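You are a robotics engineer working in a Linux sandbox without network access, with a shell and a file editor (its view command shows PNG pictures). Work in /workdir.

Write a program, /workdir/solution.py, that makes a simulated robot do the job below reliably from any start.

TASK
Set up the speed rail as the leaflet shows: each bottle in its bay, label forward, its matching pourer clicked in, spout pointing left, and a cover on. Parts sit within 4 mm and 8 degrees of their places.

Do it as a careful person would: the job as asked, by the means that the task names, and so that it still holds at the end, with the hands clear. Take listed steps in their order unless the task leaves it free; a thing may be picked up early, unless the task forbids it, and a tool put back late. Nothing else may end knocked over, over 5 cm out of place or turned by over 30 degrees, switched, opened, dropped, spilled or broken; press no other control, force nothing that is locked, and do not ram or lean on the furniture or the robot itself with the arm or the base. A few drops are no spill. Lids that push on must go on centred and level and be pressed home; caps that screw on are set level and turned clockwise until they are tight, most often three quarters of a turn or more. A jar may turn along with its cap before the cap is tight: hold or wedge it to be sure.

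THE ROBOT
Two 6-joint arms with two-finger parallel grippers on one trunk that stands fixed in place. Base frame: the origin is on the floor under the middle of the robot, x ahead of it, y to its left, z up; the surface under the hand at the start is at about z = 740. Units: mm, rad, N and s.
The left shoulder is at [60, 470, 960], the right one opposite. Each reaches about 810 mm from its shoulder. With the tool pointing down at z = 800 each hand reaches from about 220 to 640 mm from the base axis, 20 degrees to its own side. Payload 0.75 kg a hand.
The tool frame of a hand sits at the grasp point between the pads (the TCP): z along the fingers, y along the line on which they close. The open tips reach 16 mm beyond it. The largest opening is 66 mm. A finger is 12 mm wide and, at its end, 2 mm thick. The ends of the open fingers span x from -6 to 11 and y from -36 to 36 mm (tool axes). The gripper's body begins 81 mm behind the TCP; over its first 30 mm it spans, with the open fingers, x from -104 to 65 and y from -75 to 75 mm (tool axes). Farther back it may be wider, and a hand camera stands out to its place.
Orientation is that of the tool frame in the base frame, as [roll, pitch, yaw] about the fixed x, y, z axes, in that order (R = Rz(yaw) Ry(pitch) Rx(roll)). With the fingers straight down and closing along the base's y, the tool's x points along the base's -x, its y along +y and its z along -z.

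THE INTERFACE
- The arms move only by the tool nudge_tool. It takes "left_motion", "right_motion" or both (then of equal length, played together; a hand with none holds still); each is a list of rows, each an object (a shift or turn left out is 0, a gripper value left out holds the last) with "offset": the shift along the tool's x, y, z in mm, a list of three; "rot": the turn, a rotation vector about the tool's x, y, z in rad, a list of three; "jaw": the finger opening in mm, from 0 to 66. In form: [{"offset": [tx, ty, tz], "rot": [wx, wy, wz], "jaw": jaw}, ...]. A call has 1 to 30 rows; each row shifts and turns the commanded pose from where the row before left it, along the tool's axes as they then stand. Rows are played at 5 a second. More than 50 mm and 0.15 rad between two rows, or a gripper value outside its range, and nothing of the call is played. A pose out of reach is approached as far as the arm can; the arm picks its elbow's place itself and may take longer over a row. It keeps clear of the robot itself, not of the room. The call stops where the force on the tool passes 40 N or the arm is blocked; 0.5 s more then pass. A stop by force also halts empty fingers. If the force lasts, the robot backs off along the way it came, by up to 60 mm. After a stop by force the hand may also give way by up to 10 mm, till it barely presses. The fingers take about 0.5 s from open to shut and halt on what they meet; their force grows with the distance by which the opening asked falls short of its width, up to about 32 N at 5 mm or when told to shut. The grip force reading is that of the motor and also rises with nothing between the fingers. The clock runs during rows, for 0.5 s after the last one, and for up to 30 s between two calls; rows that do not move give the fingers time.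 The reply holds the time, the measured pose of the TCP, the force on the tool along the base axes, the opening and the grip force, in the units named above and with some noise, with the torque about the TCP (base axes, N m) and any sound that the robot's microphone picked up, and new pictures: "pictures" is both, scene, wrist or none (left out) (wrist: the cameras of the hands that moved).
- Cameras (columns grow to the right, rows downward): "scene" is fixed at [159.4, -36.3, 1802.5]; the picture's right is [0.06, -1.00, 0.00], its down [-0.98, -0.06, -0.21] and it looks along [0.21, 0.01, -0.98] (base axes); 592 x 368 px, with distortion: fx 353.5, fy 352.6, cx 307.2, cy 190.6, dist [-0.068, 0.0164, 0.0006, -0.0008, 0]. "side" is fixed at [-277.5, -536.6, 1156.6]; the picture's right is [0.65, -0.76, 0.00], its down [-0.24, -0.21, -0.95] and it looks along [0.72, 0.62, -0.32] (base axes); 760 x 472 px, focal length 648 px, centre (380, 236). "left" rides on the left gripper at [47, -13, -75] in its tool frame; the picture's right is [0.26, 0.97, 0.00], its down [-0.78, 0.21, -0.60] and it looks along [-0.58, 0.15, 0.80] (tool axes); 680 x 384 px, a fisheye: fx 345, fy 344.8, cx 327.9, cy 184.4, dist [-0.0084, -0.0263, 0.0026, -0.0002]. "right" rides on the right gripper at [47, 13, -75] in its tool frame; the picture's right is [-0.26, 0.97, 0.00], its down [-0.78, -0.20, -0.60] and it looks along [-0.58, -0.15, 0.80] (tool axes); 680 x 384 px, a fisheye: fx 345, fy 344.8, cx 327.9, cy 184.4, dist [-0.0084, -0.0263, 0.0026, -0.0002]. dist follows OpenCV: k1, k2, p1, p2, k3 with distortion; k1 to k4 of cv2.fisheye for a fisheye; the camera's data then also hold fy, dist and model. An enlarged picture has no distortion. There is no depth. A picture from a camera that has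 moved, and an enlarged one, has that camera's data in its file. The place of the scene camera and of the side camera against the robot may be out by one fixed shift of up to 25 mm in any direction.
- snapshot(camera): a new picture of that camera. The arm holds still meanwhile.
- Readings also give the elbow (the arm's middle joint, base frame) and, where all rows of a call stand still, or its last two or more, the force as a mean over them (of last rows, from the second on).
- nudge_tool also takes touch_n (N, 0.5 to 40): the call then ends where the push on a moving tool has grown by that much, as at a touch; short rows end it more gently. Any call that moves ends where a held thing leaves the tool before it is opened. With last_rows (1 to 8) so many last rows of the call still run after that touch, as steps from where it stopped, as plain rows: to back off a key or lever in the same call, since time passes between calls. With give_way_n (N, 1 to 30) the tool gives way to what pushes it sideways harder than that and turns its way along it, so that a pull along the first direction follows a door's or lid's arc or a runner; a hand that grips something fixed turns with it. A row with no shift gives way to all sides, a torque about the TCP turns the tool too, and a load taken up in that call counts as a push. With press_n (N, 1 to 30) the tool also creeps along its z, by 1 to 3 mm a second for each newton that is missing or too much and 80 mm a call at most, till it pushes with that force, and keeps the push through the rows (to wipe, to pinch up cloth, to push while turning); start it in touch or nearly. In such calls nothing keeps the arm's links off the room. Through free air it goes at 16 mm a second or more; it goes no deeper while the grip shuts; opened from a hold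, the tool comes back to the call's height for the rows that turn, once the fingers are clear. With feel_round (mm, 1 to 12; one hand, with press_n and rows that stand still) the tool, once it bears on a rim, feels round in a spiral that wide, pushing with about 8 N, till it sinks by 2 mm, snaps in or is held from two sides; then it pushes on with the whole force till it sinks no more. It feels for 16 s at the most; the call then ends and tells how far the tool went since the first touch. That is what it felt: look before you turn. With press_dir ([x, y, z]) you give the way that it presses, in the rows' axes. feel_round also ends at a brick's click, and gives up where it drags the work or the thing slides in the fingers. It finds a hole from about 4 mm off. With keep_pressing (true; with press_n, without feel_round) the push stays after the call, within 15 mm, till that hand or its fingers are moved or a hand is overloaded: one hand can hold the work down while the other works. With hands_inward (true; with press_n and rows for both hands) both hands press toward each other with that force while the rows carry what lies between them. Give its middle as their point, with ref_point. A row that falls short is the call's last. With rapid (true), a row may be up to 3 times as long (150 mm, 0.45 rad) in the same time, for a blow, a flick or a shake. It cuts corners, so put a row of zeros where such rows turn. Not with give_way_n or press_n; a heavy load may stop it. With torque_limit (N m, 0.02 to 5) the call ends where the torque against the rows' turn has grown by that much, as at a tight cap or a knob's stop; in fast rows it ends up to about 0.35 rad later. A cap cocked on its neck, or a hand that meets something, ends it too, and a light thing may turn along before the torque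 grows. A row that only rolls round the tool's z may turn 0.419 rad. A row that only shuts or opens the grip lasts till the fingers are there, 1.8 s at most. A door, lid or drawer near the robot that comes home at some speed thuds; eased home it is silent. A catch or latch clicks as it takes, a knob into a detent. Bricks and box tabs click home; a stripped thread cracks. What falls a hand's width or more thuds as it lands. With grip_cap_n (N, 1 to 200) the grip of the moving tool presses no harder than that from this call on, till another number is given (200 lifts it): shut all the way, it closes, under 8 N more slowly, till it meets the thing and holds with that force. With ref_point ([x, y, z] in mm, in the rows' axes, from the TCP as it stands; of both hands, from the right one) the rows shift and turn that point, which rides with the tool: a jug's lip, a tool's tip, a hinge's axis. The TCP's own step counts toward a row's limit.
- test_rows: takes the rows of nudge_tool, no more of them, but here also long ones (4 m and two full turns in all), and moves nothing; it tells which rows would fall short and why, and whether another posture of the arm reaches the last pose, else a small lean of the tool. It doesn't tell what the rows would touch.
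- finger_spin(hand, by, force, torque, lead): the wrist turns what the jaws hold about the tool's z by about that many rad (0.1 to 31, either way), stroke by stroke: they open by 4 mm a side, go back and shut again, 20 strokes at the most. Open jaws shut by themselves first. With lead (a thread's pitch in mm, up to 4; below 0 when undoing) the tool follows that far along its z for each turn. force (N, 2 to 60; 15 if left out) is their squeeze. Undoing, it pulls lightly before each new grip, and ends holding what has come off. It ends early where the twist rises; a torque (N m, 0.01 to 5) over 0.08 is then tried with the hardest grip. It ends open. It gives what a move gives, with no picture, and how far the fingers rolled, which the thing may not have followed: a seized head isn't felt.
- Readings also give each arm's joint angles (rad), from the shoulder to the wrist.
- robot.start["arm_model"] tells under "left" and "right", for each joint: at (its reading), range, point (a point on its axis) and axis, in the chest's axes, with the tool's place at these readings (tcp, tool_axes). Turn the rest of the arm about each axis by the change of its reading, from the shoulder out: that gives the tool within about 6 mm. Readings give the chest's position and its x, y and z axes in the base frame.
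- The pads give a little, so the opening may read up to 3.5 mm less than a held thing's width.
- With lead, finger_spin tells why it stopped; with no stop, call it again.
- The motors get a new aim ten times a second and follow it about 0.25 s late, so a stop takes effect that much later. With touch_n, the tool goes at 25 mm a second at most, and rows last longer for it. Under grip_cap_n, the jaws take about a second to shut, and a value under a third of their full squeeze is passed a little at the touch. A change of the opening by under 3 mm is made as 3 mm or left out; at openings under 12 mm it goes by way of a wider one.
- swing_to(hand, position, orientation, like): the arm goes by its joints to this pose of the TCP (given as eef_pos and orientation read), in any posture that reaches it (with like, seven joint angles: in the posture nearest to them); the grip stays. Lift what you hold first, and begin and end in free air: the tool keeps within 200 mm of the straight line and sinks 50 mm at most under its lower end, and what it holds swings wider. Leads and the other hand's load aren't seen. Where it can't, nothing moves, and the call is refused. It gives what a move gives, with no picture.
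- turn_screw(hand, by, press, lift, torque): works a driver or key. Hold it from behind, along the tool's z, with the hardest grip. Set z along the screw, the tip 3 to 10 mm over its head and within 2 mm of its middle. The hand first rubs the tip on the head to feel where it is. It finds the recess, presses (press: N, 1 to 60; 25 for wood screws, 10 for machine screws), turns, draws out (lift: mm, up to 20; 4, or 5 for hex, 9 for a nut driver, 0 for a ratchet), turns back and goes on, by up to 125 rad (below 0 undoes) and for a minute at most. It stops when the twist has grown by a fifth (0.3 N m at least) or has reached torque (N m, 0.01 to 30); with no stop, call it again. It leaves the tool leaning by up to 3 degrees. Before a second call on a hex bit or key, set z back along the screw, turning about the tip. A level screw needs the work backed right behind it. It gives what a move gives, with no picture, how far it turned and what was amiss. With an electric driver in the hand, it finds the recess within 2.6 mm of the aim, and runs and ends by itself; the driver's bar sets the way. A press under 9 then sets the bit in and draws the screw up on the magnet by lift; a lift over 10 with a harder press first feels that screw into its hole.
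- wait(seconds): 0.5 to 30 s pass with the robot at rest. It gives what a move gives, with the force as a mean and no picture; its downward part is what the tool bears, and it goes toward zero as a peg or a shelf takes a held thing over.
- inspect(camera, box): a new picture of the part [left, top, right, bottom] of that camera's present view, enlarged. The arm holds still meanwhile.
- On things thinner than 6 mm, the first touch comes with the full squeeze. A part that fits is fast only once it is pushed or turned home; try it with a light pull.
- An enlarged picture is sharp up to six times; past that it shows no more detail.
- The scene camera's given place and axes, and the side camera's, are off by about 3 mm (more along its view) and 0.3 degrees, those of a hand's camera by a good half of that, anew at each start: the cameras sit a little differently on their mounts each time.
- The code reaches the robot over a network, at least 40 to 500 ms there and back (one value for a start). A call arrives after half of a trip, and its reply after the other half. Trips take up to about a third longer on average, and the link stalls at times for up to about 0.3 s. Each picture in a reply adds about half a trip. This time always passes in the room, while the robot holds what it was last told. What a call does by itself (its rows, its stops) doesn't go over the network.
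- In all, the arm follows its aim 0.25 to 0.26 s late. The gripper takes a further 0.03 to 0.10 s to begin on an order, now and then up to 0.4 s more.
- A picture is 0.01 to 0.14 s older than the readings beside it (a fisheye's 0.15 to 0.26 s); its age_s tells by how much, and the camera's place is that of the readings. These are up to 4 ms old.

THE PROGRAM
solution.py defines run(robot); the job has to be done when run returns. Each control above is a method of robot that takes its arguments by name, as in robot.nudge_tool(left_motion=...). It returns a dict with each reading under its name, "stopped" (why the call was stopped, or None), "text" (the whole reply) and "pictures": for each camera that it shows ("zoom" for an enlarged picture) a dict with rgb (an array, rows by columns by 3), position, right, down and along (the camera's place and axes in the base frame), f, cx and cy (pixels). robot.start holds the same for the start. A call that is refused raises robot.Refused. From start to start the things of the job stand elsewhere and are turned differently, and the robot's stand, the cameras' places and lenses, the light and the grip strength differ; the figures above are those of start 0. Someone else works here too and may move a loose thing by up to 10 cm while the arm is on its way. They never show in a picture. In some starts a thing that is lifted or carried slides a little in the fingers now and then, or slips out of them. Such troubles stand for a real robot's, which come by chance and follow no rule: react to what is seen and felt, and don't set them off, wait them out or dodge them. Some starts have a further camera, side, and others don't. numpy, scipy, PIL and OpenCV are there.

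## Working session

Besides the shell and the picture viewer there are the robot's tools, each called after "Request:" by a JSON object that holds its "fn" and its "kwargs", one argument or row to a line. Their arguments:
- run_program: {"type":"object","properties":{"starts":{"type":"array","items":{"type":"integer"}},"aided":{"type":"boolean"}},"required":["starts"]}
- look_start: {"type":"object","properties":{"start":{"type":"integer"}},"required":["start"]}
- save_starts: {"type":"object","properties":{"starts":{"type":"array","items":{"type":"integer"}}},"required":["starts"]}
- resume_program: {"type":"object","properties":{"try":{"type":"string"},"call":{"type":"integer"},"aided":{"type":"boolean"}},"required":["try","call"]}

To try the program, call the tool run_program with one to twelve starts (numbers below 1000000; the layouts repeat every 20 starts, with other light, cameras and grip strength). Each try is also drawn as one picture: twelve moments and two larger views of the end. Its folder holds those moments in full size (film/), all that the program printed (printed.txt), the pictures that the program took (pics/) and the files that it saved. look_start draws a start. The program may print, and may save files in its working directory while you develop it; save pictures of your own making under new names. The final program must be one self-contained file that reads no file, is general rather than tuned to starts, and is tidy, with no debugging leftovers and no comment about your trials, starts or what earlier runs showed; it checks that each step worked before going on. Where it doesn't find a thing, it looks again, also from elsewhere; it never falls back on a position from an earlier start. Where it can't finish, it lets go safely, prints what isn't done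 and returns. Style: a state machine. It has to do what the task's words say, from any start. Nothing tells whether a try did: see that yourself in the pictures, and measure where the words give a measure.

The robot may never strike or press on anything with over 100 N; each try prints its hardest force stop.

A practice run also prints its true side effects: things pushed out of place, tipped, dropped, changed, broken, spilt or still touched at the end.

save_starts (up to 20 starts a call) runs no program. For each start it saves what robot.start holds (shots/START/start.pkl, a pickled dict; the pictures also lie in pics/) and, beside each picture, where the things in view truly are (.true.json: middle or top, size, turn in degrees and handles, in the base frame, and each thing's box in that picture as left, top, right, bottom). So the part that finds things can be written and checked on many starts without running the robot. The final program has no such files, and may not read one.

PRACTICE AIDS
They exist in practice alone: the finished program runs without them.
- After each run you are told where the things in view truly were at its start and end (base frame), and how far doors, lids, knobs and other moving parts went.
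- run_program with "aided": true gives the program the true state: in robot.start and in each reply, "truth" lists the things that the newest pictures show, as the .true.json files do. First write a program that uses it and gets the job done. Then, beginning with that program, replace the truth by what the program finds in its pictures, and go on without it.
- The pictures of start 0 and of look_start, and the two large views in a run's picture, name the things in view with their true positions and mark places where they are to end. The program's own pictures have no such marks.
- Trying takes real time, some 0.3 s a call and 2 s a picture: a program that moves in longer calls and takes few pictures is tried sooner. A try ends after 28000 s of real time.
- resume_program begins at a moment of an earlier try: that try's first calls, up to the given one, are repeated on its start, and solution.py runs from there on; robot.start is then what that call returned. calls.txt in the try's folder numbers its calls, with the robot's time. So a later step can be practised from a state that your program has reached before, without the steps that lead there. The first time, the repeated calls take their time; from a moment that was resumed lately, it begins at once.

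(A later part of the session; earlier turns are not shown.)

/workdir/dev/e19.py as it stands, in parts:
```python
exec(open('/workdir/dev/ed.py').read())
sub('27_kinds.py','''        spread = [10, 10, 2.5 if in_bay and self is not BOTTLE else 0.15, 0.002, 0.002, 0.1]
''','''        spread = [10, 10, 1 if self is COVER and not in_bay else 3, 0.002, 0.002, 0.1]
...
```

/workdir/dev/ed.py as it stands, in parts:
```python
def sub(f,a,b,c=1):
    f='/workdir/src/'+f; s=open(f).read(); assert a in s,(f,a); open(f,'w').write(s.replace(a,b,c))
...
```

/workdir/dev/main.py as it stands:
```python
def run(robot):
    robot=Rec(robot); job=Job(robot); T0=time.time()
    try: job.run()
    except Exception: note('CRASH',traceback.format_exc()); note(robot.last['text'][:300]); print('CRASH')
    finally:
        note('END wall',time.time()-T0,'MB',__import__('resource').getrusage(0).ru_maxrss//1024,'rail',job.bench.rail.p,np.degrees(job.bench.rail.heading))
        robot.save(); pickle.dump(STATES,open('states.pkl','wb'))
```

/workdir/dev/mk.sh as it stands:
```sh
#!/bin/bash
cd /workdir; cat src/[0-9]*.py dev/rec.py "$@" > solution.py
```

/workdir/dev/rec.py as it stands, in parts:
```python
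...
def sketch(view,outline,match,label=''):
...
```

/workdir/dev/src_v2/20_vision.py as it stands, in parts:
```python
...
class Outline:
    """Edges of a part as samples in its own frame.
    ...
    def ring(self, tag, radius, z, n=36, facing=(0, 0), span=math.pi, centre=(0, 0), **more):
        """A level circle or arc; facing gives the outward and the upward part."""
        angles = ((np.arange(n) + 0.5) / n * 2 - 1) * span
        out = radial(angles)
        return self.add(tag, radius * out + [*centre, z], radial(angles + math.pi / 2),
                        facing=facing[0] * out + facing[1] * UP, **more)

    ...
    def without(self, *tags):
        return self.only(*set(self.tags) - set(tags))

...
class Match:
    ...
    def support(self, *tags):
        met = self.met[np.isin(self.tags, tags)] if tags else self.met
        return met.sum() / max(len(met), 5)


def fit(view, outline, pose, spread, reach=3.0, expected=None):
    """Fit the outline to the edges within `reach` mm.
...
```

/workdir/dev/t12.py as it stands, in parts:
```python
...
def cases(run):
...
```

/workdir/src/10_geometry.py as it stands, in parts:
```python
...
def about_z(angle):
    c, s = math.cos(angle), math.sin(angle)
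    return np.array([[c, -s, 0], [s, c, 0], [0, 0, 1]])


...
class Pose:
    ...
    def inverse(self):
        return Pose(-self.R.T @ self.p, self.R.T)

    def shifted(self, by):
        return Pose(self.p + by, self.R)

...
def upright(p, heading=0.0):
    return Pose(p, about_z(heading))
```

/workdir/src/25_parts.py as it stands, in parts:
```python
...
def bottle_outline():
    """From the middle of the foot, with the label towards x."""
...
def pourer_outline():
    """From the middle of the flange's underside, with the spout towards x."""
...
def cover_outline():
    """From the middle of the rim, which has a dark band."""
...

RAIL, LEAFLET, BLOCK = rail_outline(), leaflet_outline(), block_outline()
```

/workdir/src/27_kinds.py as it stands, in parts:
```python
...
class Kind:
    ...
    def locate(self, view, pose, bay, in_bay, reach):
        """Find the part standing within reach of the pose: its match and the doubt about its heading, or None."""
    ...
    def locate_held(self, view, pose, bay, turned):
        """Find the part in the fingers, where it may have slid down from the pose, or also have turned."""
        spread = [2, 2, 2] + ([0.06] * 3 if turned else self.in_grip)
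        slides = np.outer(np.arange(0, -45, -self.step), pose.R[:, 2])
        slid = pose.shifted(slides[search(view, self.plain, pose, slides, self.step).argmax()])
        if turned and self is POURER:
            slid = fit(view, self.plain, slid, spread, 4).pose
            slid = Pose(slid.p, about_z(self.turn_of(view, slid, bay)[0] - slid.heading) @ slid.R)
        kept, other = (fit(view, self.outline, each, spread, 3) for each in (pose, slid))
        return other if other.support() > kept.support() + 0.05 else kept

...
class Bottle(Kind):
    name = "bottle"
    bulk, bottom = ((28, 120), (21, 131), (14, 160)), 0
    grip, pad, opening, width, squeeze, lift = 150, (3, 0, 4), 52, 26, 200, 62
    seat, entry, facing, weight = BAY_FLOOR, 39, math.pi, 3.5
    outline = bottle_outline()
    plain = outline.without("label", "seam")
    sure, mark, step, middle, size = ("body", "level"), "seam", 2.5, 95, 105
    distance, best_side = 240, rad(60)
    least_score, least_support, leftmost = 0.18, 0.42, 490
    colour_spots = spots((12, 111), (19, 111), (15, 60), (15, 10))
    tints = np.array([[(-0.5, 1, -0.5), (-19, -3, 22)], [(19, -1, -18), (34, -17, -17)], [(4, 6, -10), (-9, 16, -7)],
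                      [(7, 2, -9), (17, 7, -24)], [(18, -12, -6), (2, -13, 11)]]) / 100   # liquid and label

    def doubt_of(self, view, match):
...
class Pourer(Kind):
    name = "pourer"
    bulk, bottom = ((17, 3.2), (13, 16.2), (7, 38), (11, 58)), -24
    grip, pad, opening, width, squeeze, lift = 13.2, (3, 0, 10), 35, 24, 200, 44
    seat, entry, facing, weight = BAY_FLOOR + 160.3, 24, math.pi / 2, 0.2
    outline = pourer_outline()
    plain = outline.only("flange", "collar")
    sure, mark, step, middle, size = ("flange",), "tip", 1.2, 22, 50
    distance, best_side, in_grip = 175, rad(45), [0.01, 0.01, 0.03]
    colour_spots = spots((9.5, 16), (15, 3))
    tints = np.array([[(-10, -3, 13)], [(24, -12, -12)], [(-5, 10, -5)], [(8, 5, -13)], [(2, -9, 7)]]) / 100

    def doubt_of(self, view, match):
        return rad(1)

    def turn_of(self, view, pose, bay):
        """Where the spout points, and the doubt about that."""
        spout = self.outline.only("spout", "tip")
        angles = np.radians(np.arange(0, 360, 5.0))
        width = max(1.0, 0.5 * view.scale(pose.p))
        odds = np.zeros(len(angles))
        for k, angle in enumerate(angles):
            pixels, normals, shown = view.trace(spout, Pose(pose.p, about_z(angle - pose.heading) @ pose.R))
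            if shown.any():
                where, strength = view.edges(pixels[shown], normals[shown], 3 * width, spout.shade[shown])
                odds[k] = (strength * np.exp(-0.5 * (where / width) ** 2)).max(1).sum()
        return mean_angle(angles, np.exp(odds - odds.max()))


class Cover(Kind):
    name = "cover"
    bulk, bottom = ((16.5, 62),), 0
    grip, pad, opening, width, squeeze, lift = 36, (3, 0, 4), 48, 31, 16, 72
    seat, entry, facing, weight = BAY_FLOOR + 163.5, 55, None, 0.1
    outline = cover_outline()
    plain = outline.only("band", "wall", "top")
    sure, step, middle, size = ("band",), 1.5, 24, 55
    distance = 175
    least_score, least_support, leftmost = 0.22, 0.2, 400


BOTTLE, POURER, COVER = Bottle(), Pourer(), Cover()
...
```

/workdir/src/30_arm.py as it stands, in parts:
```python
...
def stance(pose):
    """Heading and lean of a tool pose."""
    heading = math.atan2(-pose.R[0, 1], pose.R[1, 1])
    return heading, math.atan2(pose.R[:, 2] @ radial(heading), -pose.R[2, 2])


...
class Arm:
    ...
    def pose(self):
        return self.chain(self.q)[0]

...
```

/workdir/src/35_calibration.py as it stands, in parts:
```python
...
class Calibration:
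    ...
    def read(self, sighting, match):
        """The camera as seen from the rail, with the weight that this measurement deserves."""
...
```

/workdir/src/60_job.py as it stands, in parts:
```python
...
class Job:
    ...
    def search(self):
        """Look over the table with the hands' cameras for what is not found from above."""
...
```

```bash
cd /workdir; cat src/60_job.py; cat dev/t13.py dev/t12.py dev/ed.py dev/lib.py
```

```text
# ------------------------------------------------------------------- the job

class Job:
    """The state machine: each state is a method that returns the next one."""

    def __init__(self, robot):
        self.robot = robot
        self.arms = [Arm(robot, "left"), Arm(robot, "right")]
        self.bench = Bench(robot)
        self.shunned = []   # arms and tool poses that gave trouble
        self.move = None

    def due(self):
        """The parts of the present step that are not done yet."""
        left = [part for part in self.bench.parts if not part.done]
        return [part for part in left if part.kind is left[0].kind]

    # getting about

    def travel(self, arm, goal, jaw=None):
        """Go to the goal by a free way, easing into each leg and out of it."""
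        router = Router(arm, self.bench.solids(), max(arm.opening, jaw or 0))
        poses = []
        for a, b in itertools.pairwise(router.route(arm.pose, goal)):
            count = math.ceil(norm((b - a) * [1, 1, 1, 300, 300]) / (22 if arm.held else 30)) + 1
            poses += [stance_pose(a + (b - a) * (1 - math.cos(math.pi * k / count)) / 2) for k in range(1, count + 1)]
        arm.lag = np.zeros(6)
        arm.follow(poses[:-1] + [goal], jaw)

    def parking(self, arm):
        return Pose([170, 700 * arm.side, 1120], tool_axes(1.1 * arm.side, 0))

    def park(self, arm):
        if norm(arm.pose.p - self.parking(arm).p) > 60:
            self.travel(arm, self.parking(arm), OPEN)

    def reachable(self, arm, poses, clear):
        """Which of the tool poses the arm can take with room to spare."""
        router = Router(arm, self.bench.solids(), arm.opening if arm.held else OPEN)
        return [k for k, pose in enumerate(poses) if arm.leeway(arm.solve(pose)) > 0.1 and router.room(pose)[1].min() > clear]

    # looking with a hand

    def sight(self, arm, part):
        """Find the part from where the hand is."""
        kind = part.kind
        view = arm.look(part.pose([0, 0, kind.middle]), kind.size)
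        if arm.held:
            view.mask(arm.pose(arm.load()))
        found = kind.locate(view, part.pose, part.bay, part.in_bay, 12)
        if found:
            part.update(found[0].pose, found[1])
        note("sight", found and np.degrees(found[1]), vs_truth(part))
        return found

    def study(self, arm, part, near):
        """Look at the part from one good viewpoint after another until its pose is sure."""
        kind, point = part.kind, part.pose([0, 0, part.kind.middle])
        asides = (-0.37, 0.37) if arm.held else (0.0,)
        poses = [arm.viewpoint(point, heading, lean, kind.distance, aside)
                 for heading in HEADINGS[::2] for lean in LEANS[:5] for aside in asides]
        poses = [poses[k] for k in self.reachable(arm, poses, 15)]
        eyes = np.array([pose(arm.mount.p) for pose in poses]).reshape(-1, 3)
        hiding = gaps(np.linspace(point, eyes, 20), self.bench.solids(self.bench.stack(part))).min((0, 2), initial=99) < 15
        costs = 2.0 * hiding + [0.3 * norm(pose.since(near)[3:]) for pose in poses]
        seen = False
        for _ in range(min(3, len(poses))):
            k = (costs + kind.poor_view(part.pose, eyes)).argmin()
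            costs += norm(eyes - eyes[k]) < 60
            self.travel(arm, poses[k], None if arm.held else OPEN)
            arm.rest()
            found = self.sight(arm, part)
            seen = seen or bool(found)
            if found and (found[1] < rad(4) or not kind.facing or arm.held):
                break
        return seen

    def not_there(self, part):
        self.bench.false_alarms.append(part.pose.p)
        part.hidden = False
        return Trouble(f"the {part} is not where it was")

    # states

    def prepare(self):
        for arm in self.arms:
            arm.glide(Pose([330, 330 * arm.side, 1120], tool_axes(0, 0)), 40)
            arm.swing(self.parking(arm))
        view = self.bench.find_rail()
        self.calibration = Calibration(self.arms, view, self.bench.rail)
        self.bench.rail, self.bench.correction = self.calibration.rail(), self.calibration.scene_correction()
        self.bench.find_leaflet()
        self.bench.survey()
        return self.calibrate

    def calibrate(self):
        """Show the rail to each hand's camera from postures that differ as much as they can."""
        bench, calibration = self.bench, self.calibration
        for arm in self.arms:
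            choices = [(point, arm.viewpoint(point, heading, lean, 300))
                       for point in bench.rail([(0, y * arm.side, 0) for y in (-90, 20, 130)])
                       for heading in np.radians(range(-100, 61, 20)) * arm.side for lean in LEANS[:4]]
            choices = [choices[k] for k in self.reachable(arm, [pose for _, pose in choices], 65)]
            postures = np.array([arm.solve(pose) for _, pose in choices])
            novelty = 9 - 0.01 * norm(postures - postures.mean(0))
            for _ in range(min(12, len(choices))):
                k = novelty.argmax()
                novelty = np.minimum(novelty, norm(postures - postures[k]))
                point, pose = choices[k]
                self.travel(arm, pose)
                arm.rest()
                calibration.add(arm, arm.look(point, 300))
                if calibration.count(arm) >= 8:
                    break
            self.park(arm)
        calibration.refine()
        note("cal", norm(calibration.misfits(calibration.errors)), calibration.errors[3:9], [np.degrees(a.errors[:6]) for a in self.arms], [a.errors[6:9] for a in self.arms])
        if min(map(calibration.count, self.arms)) < 4:
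            raise Trouble("the hands' cameras did not make out the rail")
        bench.rail, bench.correction = calibration.rail(), calibration.scene_correction()
        bench.find_leaflet()
        bench.block = self.calibration = None
        for part in bench.parts:
            part.pose = None
        return self.survey

    def survey(self):
        for arm in self.arms:
            self.park(arm)
        self.bench.survey()
        note("missing", [str(part) for part in self.bench.parts if not part.pose])
        return self.choose if all(part.pose for part in self.due()) else self.search

    def search(self):
        """Look over the table with the hands' cameras for what is not found from above."""
        bench, views = self.bench, []
        for arm in self.arms:
            for point in bench.rail([(x, y * arm.side, TABLE - RAIL_TOP) for y in (310, 100) for x in (110, -50, -190)]):
                poses = [arm.viewpoint(point, heading, lean, 330) for lean in LEANS[:3] for heading in HEADINGS[::3]]
                poses = [poses[k] for k in self.reachable(arm, poses, 40)]
                if poses:
                    self.travel(arm, max(poses, key=lambda pose: arm.leeway(arm.solve(pose))), OPEN)
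                    arm.rest()
                    views.append(arm.look(point, 190))
            self.park(arm)
        missing = [part for part in self.due() if not part.pose]
        bench.survey(views, missing)
        for part in missing:
            part.hidden = bool(part.pose)
        note("searched", [vs_truth(part, list(REC.truth.values())) for part in missing])
        return self.choose

    def choose(self):
        self.move = None
        if not self.due():
            return None
        kind, found = self.due()[0].kind, [part for part in self.due() if part.pose]
        if kind is COVER:
            loose = [part for part in found if not part.in_bay]
            for part, bay in zip(sorted(loose, key=lambda part: -part.pose.p[1]), sorted(part.bay for part in loose)):
                part.bay = bay
        self.move = move = Planner(self.bench, self.arms, found, self.shunned).first_move() if found else None
        if not move:
            raise Trouble(f"there is no way to go on with the {kind.name}s")
        note("MOVE", move.part, move.arm.name, np.degrees([wrap(move.heading), move.lean, wrap(move.target.heading - move.part.pose.heading)]), move.part.pose.p, move.target.p, move.to_bay)
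        for arm in self.arms:
            if arm is not move.arm:
                self.park(arm)
        return self.examine if kind is BOTTLE and not move.part.studied else self.pick

    def examine(self):
        """Read off closely where a bottle's label faces, then plan again with that."""
        move = self.move
        if not self.study(move.arm, move.part, move.hold()):
            raise self.not_there(move.part)
        move.part.studied = True
        return self.choose

    def pick(self):
        move = self.move
        arm, part, kind = move.arm, move.part, move.part.kind
        self.shunned.append((arm, move.hold()))
        self.travel(arm, backed(move.hold()), kind.opening)
        arm.settle(backed(move.hold()), 3)
        if not self.sight(arm, part):
            raise self.not_there(part)
        hold, move.origin = move.hold(), part.pose
        arm.creep(backed(hold), hold)
        arm.settle(hold, 1.2, 4)
        note("at hold", arm.pose.p - hold.p)
        arm.grip(0, kind.squeeze)
        note("grip", arm.opening, arm.squeeze, arm.pose.p - hold.p, vs_truth(part))
        if abs(arm.opening - kind.width) > 2.5:
            raise Trouble(f"the {part} is not in the grip")
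        arm.held, arm.in_hand = part, arm.pose.inverse() @ part.pose
        arm.in_hand.p[1] -= arm.in_hand([0, 0, kind.grip])[1]
        part.pose, part.hidden, part.in_bay = None, False, False
        self.shunned.pop()
        arm.glide(hold.shifted(kind.lift * UP), 8, hold)
        note("lifted", arm.opening, arm.pose.p - hold.p)
        return self.carry

    def regard_load(self, arm):
        """Measure how the part sits in the fingers."""
        part, kind = arm.held, arm.held.kind
        pose = arm.pose @ arm.in_hand
        view = arm.look(pose([0, 0, kind.grip - 10]), kind.size)
        match = kind.locate_held(view, pose, part.bay, not arm.grips_well())
        sketch(view, kind.outline, match, "in hand " + kind.name)
        note("in hand", match.pose.p - pose.p, np.degrees(match.pose.since(pose)[3:]), "was", held_truth(part, pose), "now", held_truth(part, match.pose))
        arm.in_hand = arm.pose.inverse() @ match.pose

    def carry(self):
        move = self.move
        arm, part, kind = move.arm, move.part, move.part.kind
        if move.to_bay and kind is not BOTTLE:
            if not self.study(arm, self.bench.under(part), move.target @ arm.in_hand.inverse()):
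                raise Trouble(f"the {self.bench.under(part)} is not in sight")
            move.target = upright(self.bench.goal(part).p, move.target.heading)
        self.travel(arm, (move.target @ arm.in_hand.inverse()).shifted(kind.lift * UP))
        arm.rest()
        self.regard_load(arm)
        return self.insert

    def insert(self):
        """Lower the part into its place; where it lands on a rim, try again a little to each side."""
        move = self.move
        arm, kind = move.arm, move.part.kind
        for shift in [0 * UP, *2.5 * radial(np.arange(4) * math.tau / 4), *4.5 * radial((np.arange(6) + 0.5) * math.tau / 6)]:
            move.seated = (move.target @ arm.in_hand.inverse()).shifted(shift)
            if arm.lower(move.seated, kind.lift, kind.entry + 4):
                return self.press
            note("STUCK", arm.pose.p - move.seated.p, arm.force)
            arm.glide(move.seated.shifted(kind.lift * UP), 8)
            self.regard_load(arm)
        raise Trouble(f"the {move.part} does not go into its place")

    def press(self):
        """Press the part home; a pourer goes into its bottle with a click."""
        move = self.move
        arm, clicks = move.arm, move.to_bay and move.part.kind is POURER
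        arm.snapped, move.pressed = False, clicks
        for force in (7, 12, 16, 20, 24, 28, 8, 18, 26, 32) if clicks else (4,):
            arm.follow([move.seated], press=force)
            note("  press", force, arm.pose.p - move.seated.p, np.degrees(arm.pose.since(move.seated)[3:]), arm.force, sound())
            if arm.snapped or norm(arm.force) > 34:
                break
        if clicks and not arm.snapped:
            print(f"No click was heard from the {move.part}.")
        return self.release

    def release(self):
        move = self.move
        arm, part, kind = move.arm, move.part, move.part.kind
        arm.follow([arm.pose], press=kind.weight)
        pose = arm.pose @ arm.in_hand
        part.pose, part.in_bay = upright([*pose.p[:2], move.target.p[2]], pose.heading), move.to_bay
        part.doubt, part.studied = rad(5), False
        arm.held, hold = None, arm.pose
        arm.grip(kind.opening + 4)
        arm.creep(hold, backed(hold), 20)
        return self.check

    def check(self):
        move = self.move
        part, kind = move.part, move.part.kind
        if not self.study(move.arm, part, move.arm.pose):
            part.in_bay = False
            raise Trouble(f"the {part} is not where it was set down")
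        part.studied = True
        if part.in_bay:
            off = part.pose.since(self.bench.goal(part))
            note("CHECK", part, off[:3], np.degrees(off[5]), raw_truth(part))
            part.done = kind is POURER or (abs(off[5]) < rad(3.5) if kind is BOTTLE else off[2] < 3)
        return self.survey

    def recover(self):
        """After a trouble, go on with what is still in the hand, or else get clear and look again."""
        move = self.move
        if move and move.arm.grips():
            move.setbacks += 1
            return self.release if move.pressed else self.retry if move.setbacks < 6 else self.abandon
        self.move = None
        if move:
            arm, arm.held = move.arm, None
            arm.grip(max(arm.opening, move.part.kind.opening))
            if arm.leeway(arm.solve(backed(arm.pose))) > 0.02:
                arm.glide(backed(arm.pose))
        for arm in self.arms:
            arm.swing(arm.aim)
        return self.survey

    def retry(self):
        """Lift the part clear and carry it again; after a slip or further failures, take it back to where it stood."""
        move = self.move
        arm, kind = move.arm, move.part.kind
        arm.rest()
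        self.regard_load(arm)
        for end in (move.origin, move.target):
            *aside, rise = end.p + kind.lift * UP - arm.pose(arm.in_hand.p)
            if norm(aside) < 25 and rise > 5:
                arm.glide(arm.pose.shifted(rise * UP), 8)
        arm.swing(arm.aim)
        if move.setbacks == 3:
            self.shunned.append((arm, move.target @ arm.in_hand.inverse()))
        if move.setbacks >= 3 or not arm.grips_well():
            heading = (Pose(R=tool_axes(move.heading, move.lean)) @ arm.in_hand).heading
            move.target, move.to_bay = upright(move.origin.p, heading), move.from_bay
        return self.carry

    def abandon(self):
        """Set the held part down on what is under it, let go and stop."""
        arm, kind = self.move.arm, self.move.part.kind
        with contextlib.suppress(Blocked):
            arm.creep(arm.pose, arm.pose.shifted((TABLE - kind.bottom - arm.pose(arm.in_hand.p)[2]) * UP), 8)
        arm.held = None
        arm.grip(kind.opening)
        with contextlib.suppress(Blocked):
            arm.glide(backed(arm.pose))

    def run(self):
        state, troubles = self.prepare, []
        while state:
            try:
                state = state()
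            except (Trouble, self.robot.Refused) as trouble:
                print(f"{state.__name__}: {trouble}")
                note("TROUBLE", state.__name__, trouble, sound())
                troubles.append(sum(part.done for part in self.bench.parts))
                spent = troubles.count(troubles[-1]) > 10 and not any(arm.grips() for arm in self.arms)
                state = None if spent or state in (self.prepare, self.calibrate, self.abandon) else self.recover
            keep(self, state)
        for part in self.bench.parts:
            if not part.done:
                print(f"Not done: the {part}.")
exec(open('/workdir/dev/t12.py').read().split("if __name__")[0])
out=[]
for run in sys.argv[1:]:
    for c in cases(run):
        kind=c['kind']; v,tool=c['sight']()
        p0=upright([*c['pose'].p[:2]+np.random.normal(size=2)*2,round(c['pose'].p[2]/4)*4],c['pose'].heading)
        kind.colour_misfits=lambda v,p:np.zeros(5)
        T=[t for t in c['R'].log[c['n']-1][3]['truth'] if t['name'].endswith(kind.name)]; t=min(T,key=lambda t:norm(np.array(t['centre'][:2])-p0.p[:2]))
        bay=DRINKS.index(t['name'].split()[0]) if kind is BOTTLE else 0
        f=kind.locate(v,p0,bay,False,12)
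        if not f: print('miss',run,c['n'],kind.name); continue
        m,d=f; row=[[BOTTLE,POURER,COVER].index(kind),m.support(*kind.sure),m.support(),m.pose.p[2]-p0.p[2],np.degrees(d)]
        if c['inhand']:
            e=m.pose([0,0,kind.grip])-(c['tool']@c['inhand'])([0,0,kind.grip]); e=about_z(-stance(c['tool'])[0])@e
            v2,tool2=c['hand'](); pose=tool2@c['tool'].inverse()@m.pose; pose=pose.shifted(-tool2.R[:,1]*(tool2.inverse()@pose)([0,0,kind.grip])[1])
            a=kind.locate_held(v2,pose,bay,False); b=kind.locate_held(v2,pose.shifted(12*UP),bay,False)
            row+=[e[0],e[1],a.support(),norm(a.pose.p-b.pose.p)]
            if row[-1]>1.5 or abs(e[0])>2.8: print(run,c['n'],kind.name,np.array(row),b.support())
        else: print('no in-hand',run,c['n'],np.array(row),m.pose.p); row+=[0,0,1,0]
        out.append(row)
out=np.array(out)
for k in range(3): x=out[out[:,0]==k][:,1:]; print(k,'min',x.min(0),'\n  med',np.median(x,0),'\n  max',x.max(0))
exec(open('/workdir/dev/lib.py').read())
K={'bottle':BOTTLE,'pourer':POURER,'cover':COVER}
def cases(run):
    R=Run(run); ST=pickle.load(open(R.dir+'/states.pkl','rb')); S=ST[max(ST)][1]; arms={}
    for nm,e in zip(('left','right'),S['errors']): arms[nm]=Arm(Stub(R.start),nm); arms[nm].errors=e
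    def at(n,h):
        while h+'_eef_pos' not in R.log[n-1][3] or R.log[n-1][0]=='inspect': n-=1
        arms[h].take(R.log[n-1][3]); return arms[h].pose,arms[h].opening
    def view(n,cam,h):
        v=R.view(n); v.camera=up(cam); tool,w=at(n,h)
        for f in finger_points(w): v.mask(tool(f),1.5*v.scale(tool.p))
        return v,tool
    for i,(name,tag,k,o) in enumerate(R.log):
        if name=='nudge_tool':
            h='left' if 'left_motion' in k else 'right'
            if k[h+'_motion'][0].get('jaw')==0:
                n=i+1; a=[e for e in R.extra if e[0]<n][-1]; b=[e for e in R.extra if e[0]>n and e[1].startswith('in hand')]
                nxt=[j+1 for j,e in enumerate(R.log) if j>i and e[0]=='nudge_tool' and (e[2].get(h+'_motion') or [{}])[0].get('jaw')]
                ok=b and nxt and b[0][0]<nxt[0]
                yield dict(run=run,n=n,kind=K[a[1].split()[0]],h=h,sight=lambda a=a,h=h:view(a[0],a[2],h),pose=up(a[3]),tool=at(n,h)[0],
                           hand=(lambda b=b,h=h:view(b[0][0],b[0][2],h)) if ok else None,inhand=at(b[0][0],h)[0].inverse()@up(b[0][3]) if ok else None,hn=b[0][0] if ok else None,R=R)
if __name__=='__main__':
  out=[]
  for run in sys.argv[1:]:
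    for c in cases(run):
        kind=c['kind']; v,tool=c['sight'](); row=[]
        if not c['inhand']: continue
        meas=(c['tool']@c['inhand'])([0,0,kind.grip]); hd,ln=stance(c['tool'])
        for sz,st in ((.15,.002),(3,.002),(3,.015),(1,.008)):
            sp=[10,10,sz,st,st,.1]; p0=upright([*c['pose'].p[:2],round(c['pose'].p[2]/4)*4],c['pose'].heading)
            m=fit(v,kind.outline,p0,sp,3); m=fit(v,kind.outline,m.pose,sp,1.5,p0)
            row+=[*(about_z(-hd)@(m.pose([0,0,kind.grip])-meas))[[0,2]],m.support(),m.pose.p[2]-p0.p[2]]
        out.append(([BOTTLE,POURER,COVER].index(kind),np.degrees(ln),*row))
  out=np.array(out); np.save('/tmp/o.npy',out)
  for k in range(3):
    for lo,hi in ((-9,18),(18,60)):
        x=out[(out[:,0]==k)&(out[:,1]>lo)&(out[:,1]<=hi)]; print(k,lo,len(x))
        for j in range(4): y=x[:,2+4*j:6+4*j]; print('   mean',y.mean(0),'sd',y.std(0)[[0,1,3]],'max',np.abs(y[:,:2]).max(0))
def sub(f,a,b,c=1):
    f='/workdir/src/'+f; s=open(f).read(); assert a in s,(f,a); open(f,'w').write(s.replace(a,b,c))
def between_(f,a,b,new):
    f='/workdir/src/'+f; s=open(f).read(); i=s.index(a); j=s.index(b,i) if b else len(s); open(f,'w').write(s[:i]+new+s[j:])
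import glob, pickle, json, sys
sys.path.insert(0,'/workdir/dev')
import base as B
from plot import grid, plot
for _f in sorted(glob.glob('/workdir/src/[0-9]*.py')): exec(compile(open(_f).read(),_f,'exec'))
np.set_printoptions(precision=2, suppress=True, linewidth=200)
def draw(view,outline,pose,im=None,S=1,col=(0,255,255)):
    if im is None: im=cv2.resize(np.clip(view.image,0,255).astype(np.uint8),None,fx=S,fy=S,interpolation=cv2.INTER_CUBIC)
    px,n,ok=view.trace(outline,pose)
    for p in px[ok]: cv2.circle(im,tuple(((p+.5)*S*8-4).astype(int).tolist()),8,col,-1,cv2.LINE_AA,3)
    return im
def crop(view,im,P,half,size=400,S=1):
    u,v=(view.project(np.array(P,float))+.5)*S; h=half*view.scale(np.array(P,float))*S
    M=np.array([[size/2/h,0,size/2-u*size/2/h],[0,size/2/h,size/2-v*size/2/h]])
    return cv2.warpAffine(im,M,(size,size),flags=cv2.INTER_CUBIC)
def shapefit(make,dims,obs,reach=(2,1,.5,.3,.3,.3),sd=None):
    """obs: list of (view,pose,spread); fits dims and poses together"""
    names=list(dims); x=np.array([dims[k] for k in names],float); x0=x.copy(); poses=[o[1] for o in obs]; n=len(x)
    sd=np.array([(sd or {}).get(k,2.) for k in names])
    for w in reach:
        H=np.zeros((n+6*len(obs),)*2); g=np.zeros(len(H)); H[:n,:n]=np.diag(sd**-2.); g[:n]=(x0-x)/sd**2
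        O=make(**dict(zip(names,x))); Os=[make(**dict(zip(names,x+.01*e))) for e in np.eye(n)]; mets=[]
        for i,(v,p0,sp) in enumerate(obs):
            p=poses[i]; px,nn,ok=v.trace(O,p); width=max(w*v.scale(p.p)/1.5,.7)
            J=np.zeros((len(px),len(H)))
            for k,o in enumerate(Os): J[:,k]=((v.trace(o,p)[0]-px)*nn).sum(1)/.01
            for k,e in enumerate(np.diag([.1]*3+[.001]*3)): J[:,n+6*i+k]=((v.trace(O,p.varied(e))[0]-px)*nn).sum(1)/e.sum()
            J=J[ok]; wh,st=v.edges(px[ok],nn[ok],3*width,O.shade[ok]); W=st*np.exp(-.5*(wh/width)**2); t=W.sum(1); m=t/(t+.15); a=(W*wh).sum(1)/np.maximum(t,1e-9)
            H+=(J.T*m)@J/width**2; g+=(J.T*m)@a/width**2
            s=slice(n+6*i,n+6*i+6); H[s,s]+=np.diag(np.array(sp)**-2.); g[s]-=p.since(p0)/np.array(sp)**2
            mets.append({k:round(float(np.minimum(t,1)[O.tags[ok]==k].mean()),2) for k in dict.fromkeys(O.tags[ok].tolist())})
        d=np.linalg.solve(H,g); x=x+d[:n]; poses=[p.varied(d[n+6*i:n+6*i+6]) for i,p in enumerate(poses)]
    return dict(zip(names,x.round(2).tolist())),poses,mets
def oldlog(run): return pickle.load(open(f'/workdir/runs/{run}/log.pkl','rb'))
class Stub:
    def __init__(s,start): s.start=start; s.next=None
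    def inspect(s,**k): return s.next
def sketch(*a): pass
def note(*a): pass
def up(p): return None if p is None else Pose(*p)
class Run:
    def __init__(s,name):
        s.dir=f'/workdir/runs/{name}'; s.start,s.log,s.extra=pickle.load(open(s.dir+'/log.pkl','rb'))
        fs=sorted(glob.glob(s.dir+'/pics/*_zoom.png'),key=lambda f:int(f.split('/')[-1].split('_')[0])); idx=[i+1 for i,e in enumerate(s.log) if e[0]=='inspect']
        s.files=dict(zip(idx,fs[-len(idx):]))
    def pic(s,n):
        f=s.files[n]; d=json.load(open(f[:-4]+'.json')); d=d.get('camera',d) if isinstance(d.get('camera'),dict) else d; d['rgb']=cv2.imread(f)[...,::-1].copy(); return d
    def view(s,n,corr=Pose()): return View(s.pic(n),corr)
    def state(s): return pickle.load(open(s.dir+'/state.pkl','rb'))
def bench_of(S,start=None):
    b=Bench(Stub(start)); b.rail,b.leaflet,b.block,b.correction=map(up,(S['rail'],S['leaflet'],S['block'],S['corr']))
    for p,(ps,d,i,dn) in zip(b.parts,S['parts']): p.pose,p.doubt,p.in_bay,p.done=up(ps),d,i,dn
    return b
def sights(runs,prefix):
    out=[]
    for run in runs:
        R=Run(run)
        for n,label,cam,ps in R.extra:
            if label.startswith(prefix) and n in R.files:
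                v=R.view(n); v.camera=up(cam); o=R.log[n-1][3]; name=R.log[n-1][2]['camera']
                if name!='scene':
                    a=Arm(Stub(R.start),name); tool=v.camera@v.given.inverse()@Pose(o[name+'_eef_pos'],Rotation.from_euler('xyz',o[name+'_orientation']).as_matrix()) if name+'_eef_pos' in o else None
                    if tool:
                        for f in finger_points(o[name+'_gripper_width']): v.mask(tool(f),2.5*v.scale(tool.p))
                out.append((run,n,label,v,up(ps),o.get('truth')))
    return out
```

```bash
cd /workdir; cp -r src dev/src_v3; cat > dev/e20.py <<'E'
exec(open('/workdir/dev/ed.py').read())
sub('25_parts.py','''RAIL, LEAFLET, BLOCK =''','''def held_cover_outline():
    """The band as it shows from close above, through the cover's wall."""
    outline = Outline()
    outline.ring("band", 15.6, 0, 30, facing=(1, 0), shade=1).ring("band", 15.6, 3.95, 30, facing=(1, 0), shade=-1)
    return outline.ring("back", 15.6, 1.95, 30, facing=(-1, 0), shade=-1).ring("back", 15.6, 6, 30, facing=(-1, 0), shade=1)


RAIL, LEAFLET, BLOCK =''')
sub('27_kinds.py','''        kept, other = (fit(view, self.outline, each, spread, 3) for each in (pose, slid))''','''        kept, other = (fit(view, self.held_outline, each, spread, 3) for each in (pose, slid))''')
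sub('27_kinds.py','''search(view, self.plain, pose, slides, self.step)''','''search(view, self.held_outline.without("label", "seam", "spout", "tip"), pose, slides, self.step)''')
sub('27_kinds.py','''    outline = bottle_outline()
''','''    outline = held_outline = bottle_outline()
''')
sub('27_kinds.py','''    outline = pourer_outline()
''','''    outline = held_outline = pourer_outline()
''')
sub('27_kinds.py','''    outline = cover_outline()
''','''    outline, held_outline = cover_outline(), held_cover_outline()
''')
sub('60_job.py','sketch(view, kind.outline, match, "in hand "','sketch(view, kind.held_outline, match, "in hand "')
E
python dev/e20.py; time python dev/t13.py 021_start0 021_start3 021_start4 021_start5 022_start6 022_start9 022_start15 2>&1 | tail -30
```

```text
021_start0 447 pourer [ 1.    0.8   0.65  1.7  43.98 -1.8  -0.04  0.76  4.08] 0.5336910119083185
021_start0 821 cover [  2.     0.89   0.72  -0.04 180.    -2.83   0.59   0.54   0.  ] 0.5347416769444063
021_start3 649 pourer [ 1.    0.94  0.79  3.15  1.   -0.54  0.94  0.55  2.06] 0.6433963670971177
021_start3 844 cover [  2.     0.92   0.83  -0.94 180.    -3.02   1.68   0.81   0.01] 0.8153376491528862
021_start5 485 pourer [ 1.    0.69  0.74  0.64  1.   -0.8  -0.27  0.75  1.61] 0.5809134622324662
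021_start5 575 pourer [ 1.    0.93  0.78  0.24  1.   -1.12  1.72  0.78  2.31] 0.6253151953084007
021_start5 856 cover [  2.     0.94   0.78  -0.54 180.    -2.84   0.76   0.86   0.01] 0.8641021062591983
no in-hand 022_start6 163 [ 0.    0.72  0.63  0.71 94.55] [ 613.65 -299.81  740.71]
no in-hand 022_start9 579 [1.   0.94 0.88 3.91 1.  ] [307.2  177.68 775.91]
no in-hand 022_start9 607 [1.   0.96 0.92 4.51 1.  ] [295.52 160.45 776.51]
0 min [ 0.52  0.47 -2.68  1.67 -1.45 -2.11  0.46  0.  ] 
  med [ 0.64  0.58  0.56 73.94 -0.17 -0.07  0.54  0.03] 
  max [  0.87   0.71   2.96 103.92   1.65   1.62   1.     0.91]
1 min [ 0.69  0.65 -0.51  1.   -2.45 -1.97  0.55  0.  ] 
  med [ 0.89  0.8   0.73  1.   -0.28 -0.03  0.78  0.01] 
  max [ 0.97  0.92  4.51 43.98  1.    2.61  1.    4.08]
2 min [  0.63   0.58  -2.07 180.    -3.02  -2.3    0.54   0.  ] 
  med [  0.89   0.75  -0.39 180.    -1.37   0.67   0.78   0.01] 
  max [  0.95   0.84   1.28 180.     2.15   2.66   0.86   0.08]
real	0m31.762s
user	0m31.555s
sys	0m0.352s
```

```bash
cd /workdir; cat > dev/t16.py <<'E'
exec(open('/workdir/dev/t12.py').read().split("if __name__")[0])
out=[]
for run in sys.argv[1:]:
    for c in cases(run):
        kind=c['kind']
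        if kind is not COVER or not c['inhand']: continue
        v,tool=c['sight'](); p0=upright([*c['pose'].p[:2],740],0)
        m,d=kind.locate(v,p0,0,False,12)
        v2,tool2=c['hand'](); pose=tool2@c['tool'].inverse()@m.pose; pose=pose.shifted(-tool2.R[:,1]*(tool2.inverse()@pose)([0,0,kind.grip])[1])
        a=kind.locate_held(v2,pose,0,False); hd,ln=stance(tool2)
        out.append([np.degrees(ln),*(about_z(-hd)@(a.pose.p-pose.p)),a.support()])
out=np.array(out); print(out[out[:,0].argsort()]); print(out.mean(0),out.std(0))
E
python dev/t16.py 021_start0 021_start3 021_start4 021_start5 022_start6 022_start9 022_start15; dev/mk.sh dev/main.py
```

```text
[[11.71 -0.02  1.58  1.04  0.67]
 [11.75 -1.09 -0.33  2.31  0.7 ]
 [12.06 -0.72 -0.22  1.6   0.71]
 [12.16 -1.2  -0.11  1.29  0.65]
 [12.16  0.39  0.25  0.81  0.53]
 [12.44 -0.94 -0.98  0.5   0.68]
 [12.74 -0.96  0.55  1.92  0.71]
 [23.56 -0.39 -0.17  0.53  0.78]
 [23.63 -1.59  1.    1.63  0.76]
 [24.09  0.79 -0.1  -1.63  0.81]
 [24.09 -0.9  -0.9  -0.32  0.82]
 [24.1  -0.76  1.49 -0.75  0.77]
 [24.1  -1.42 -0.87  0.04  0.8 ]
 [24.12 -0.98 -0.87  0.98  0.76]
 [24.17 -0.63 -0.39  0.31  0.85]
 [24.2  -2.31 -0.13  0.53  0.66]
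 [24.29 -0.92  1.    0.43  0.75]
 [24.32 -0.28  0.5  -0.18  0.85]
 [24.32 -0.22  0.65 -0.56  0.68]
 [24.35  0.78 -1.38 -1.31  0.8 ]
 [24.35 -2.07  0.19  0.53  0.75]
 [24.45 -1.88  1.28  1.78  0.82]
 [24.51 -1.42  0.06  1.78  0.78]
 [24.59 -0.01  0.19  0.06  0.76]
 [24.6  -0.71  0.53 -0.78  0.78]
 [24.62 -0.17 -0.13  1.19  0.72]
 [25.18  0.48 -1.47  0.2   0.72]
 [33.84  0.73  0.93 -0.94  0.86]
 [33.94 -0.1   1.08 -0.53  0.84]
 [34.24  0.37  1.01 -0.43  0.82]
 [34.53  0.58 -1.42 -0.72  0.86]
 [34.85  0.17 -0.28  1.1   0.84]
 [36.14  0.73 -1.35  0.83  0.82]
 [43.77 -0.02 -1.07 -0.21  0.71]
 [44.07  0.01  0.82 -0.64  0.84]
 [44.17  0.4  -0.03 -0.27  0.83]]
[25.28 -0.45  0.03  0.34  0.76] [8.83 0.83 0.85 0.97 0.07]
```

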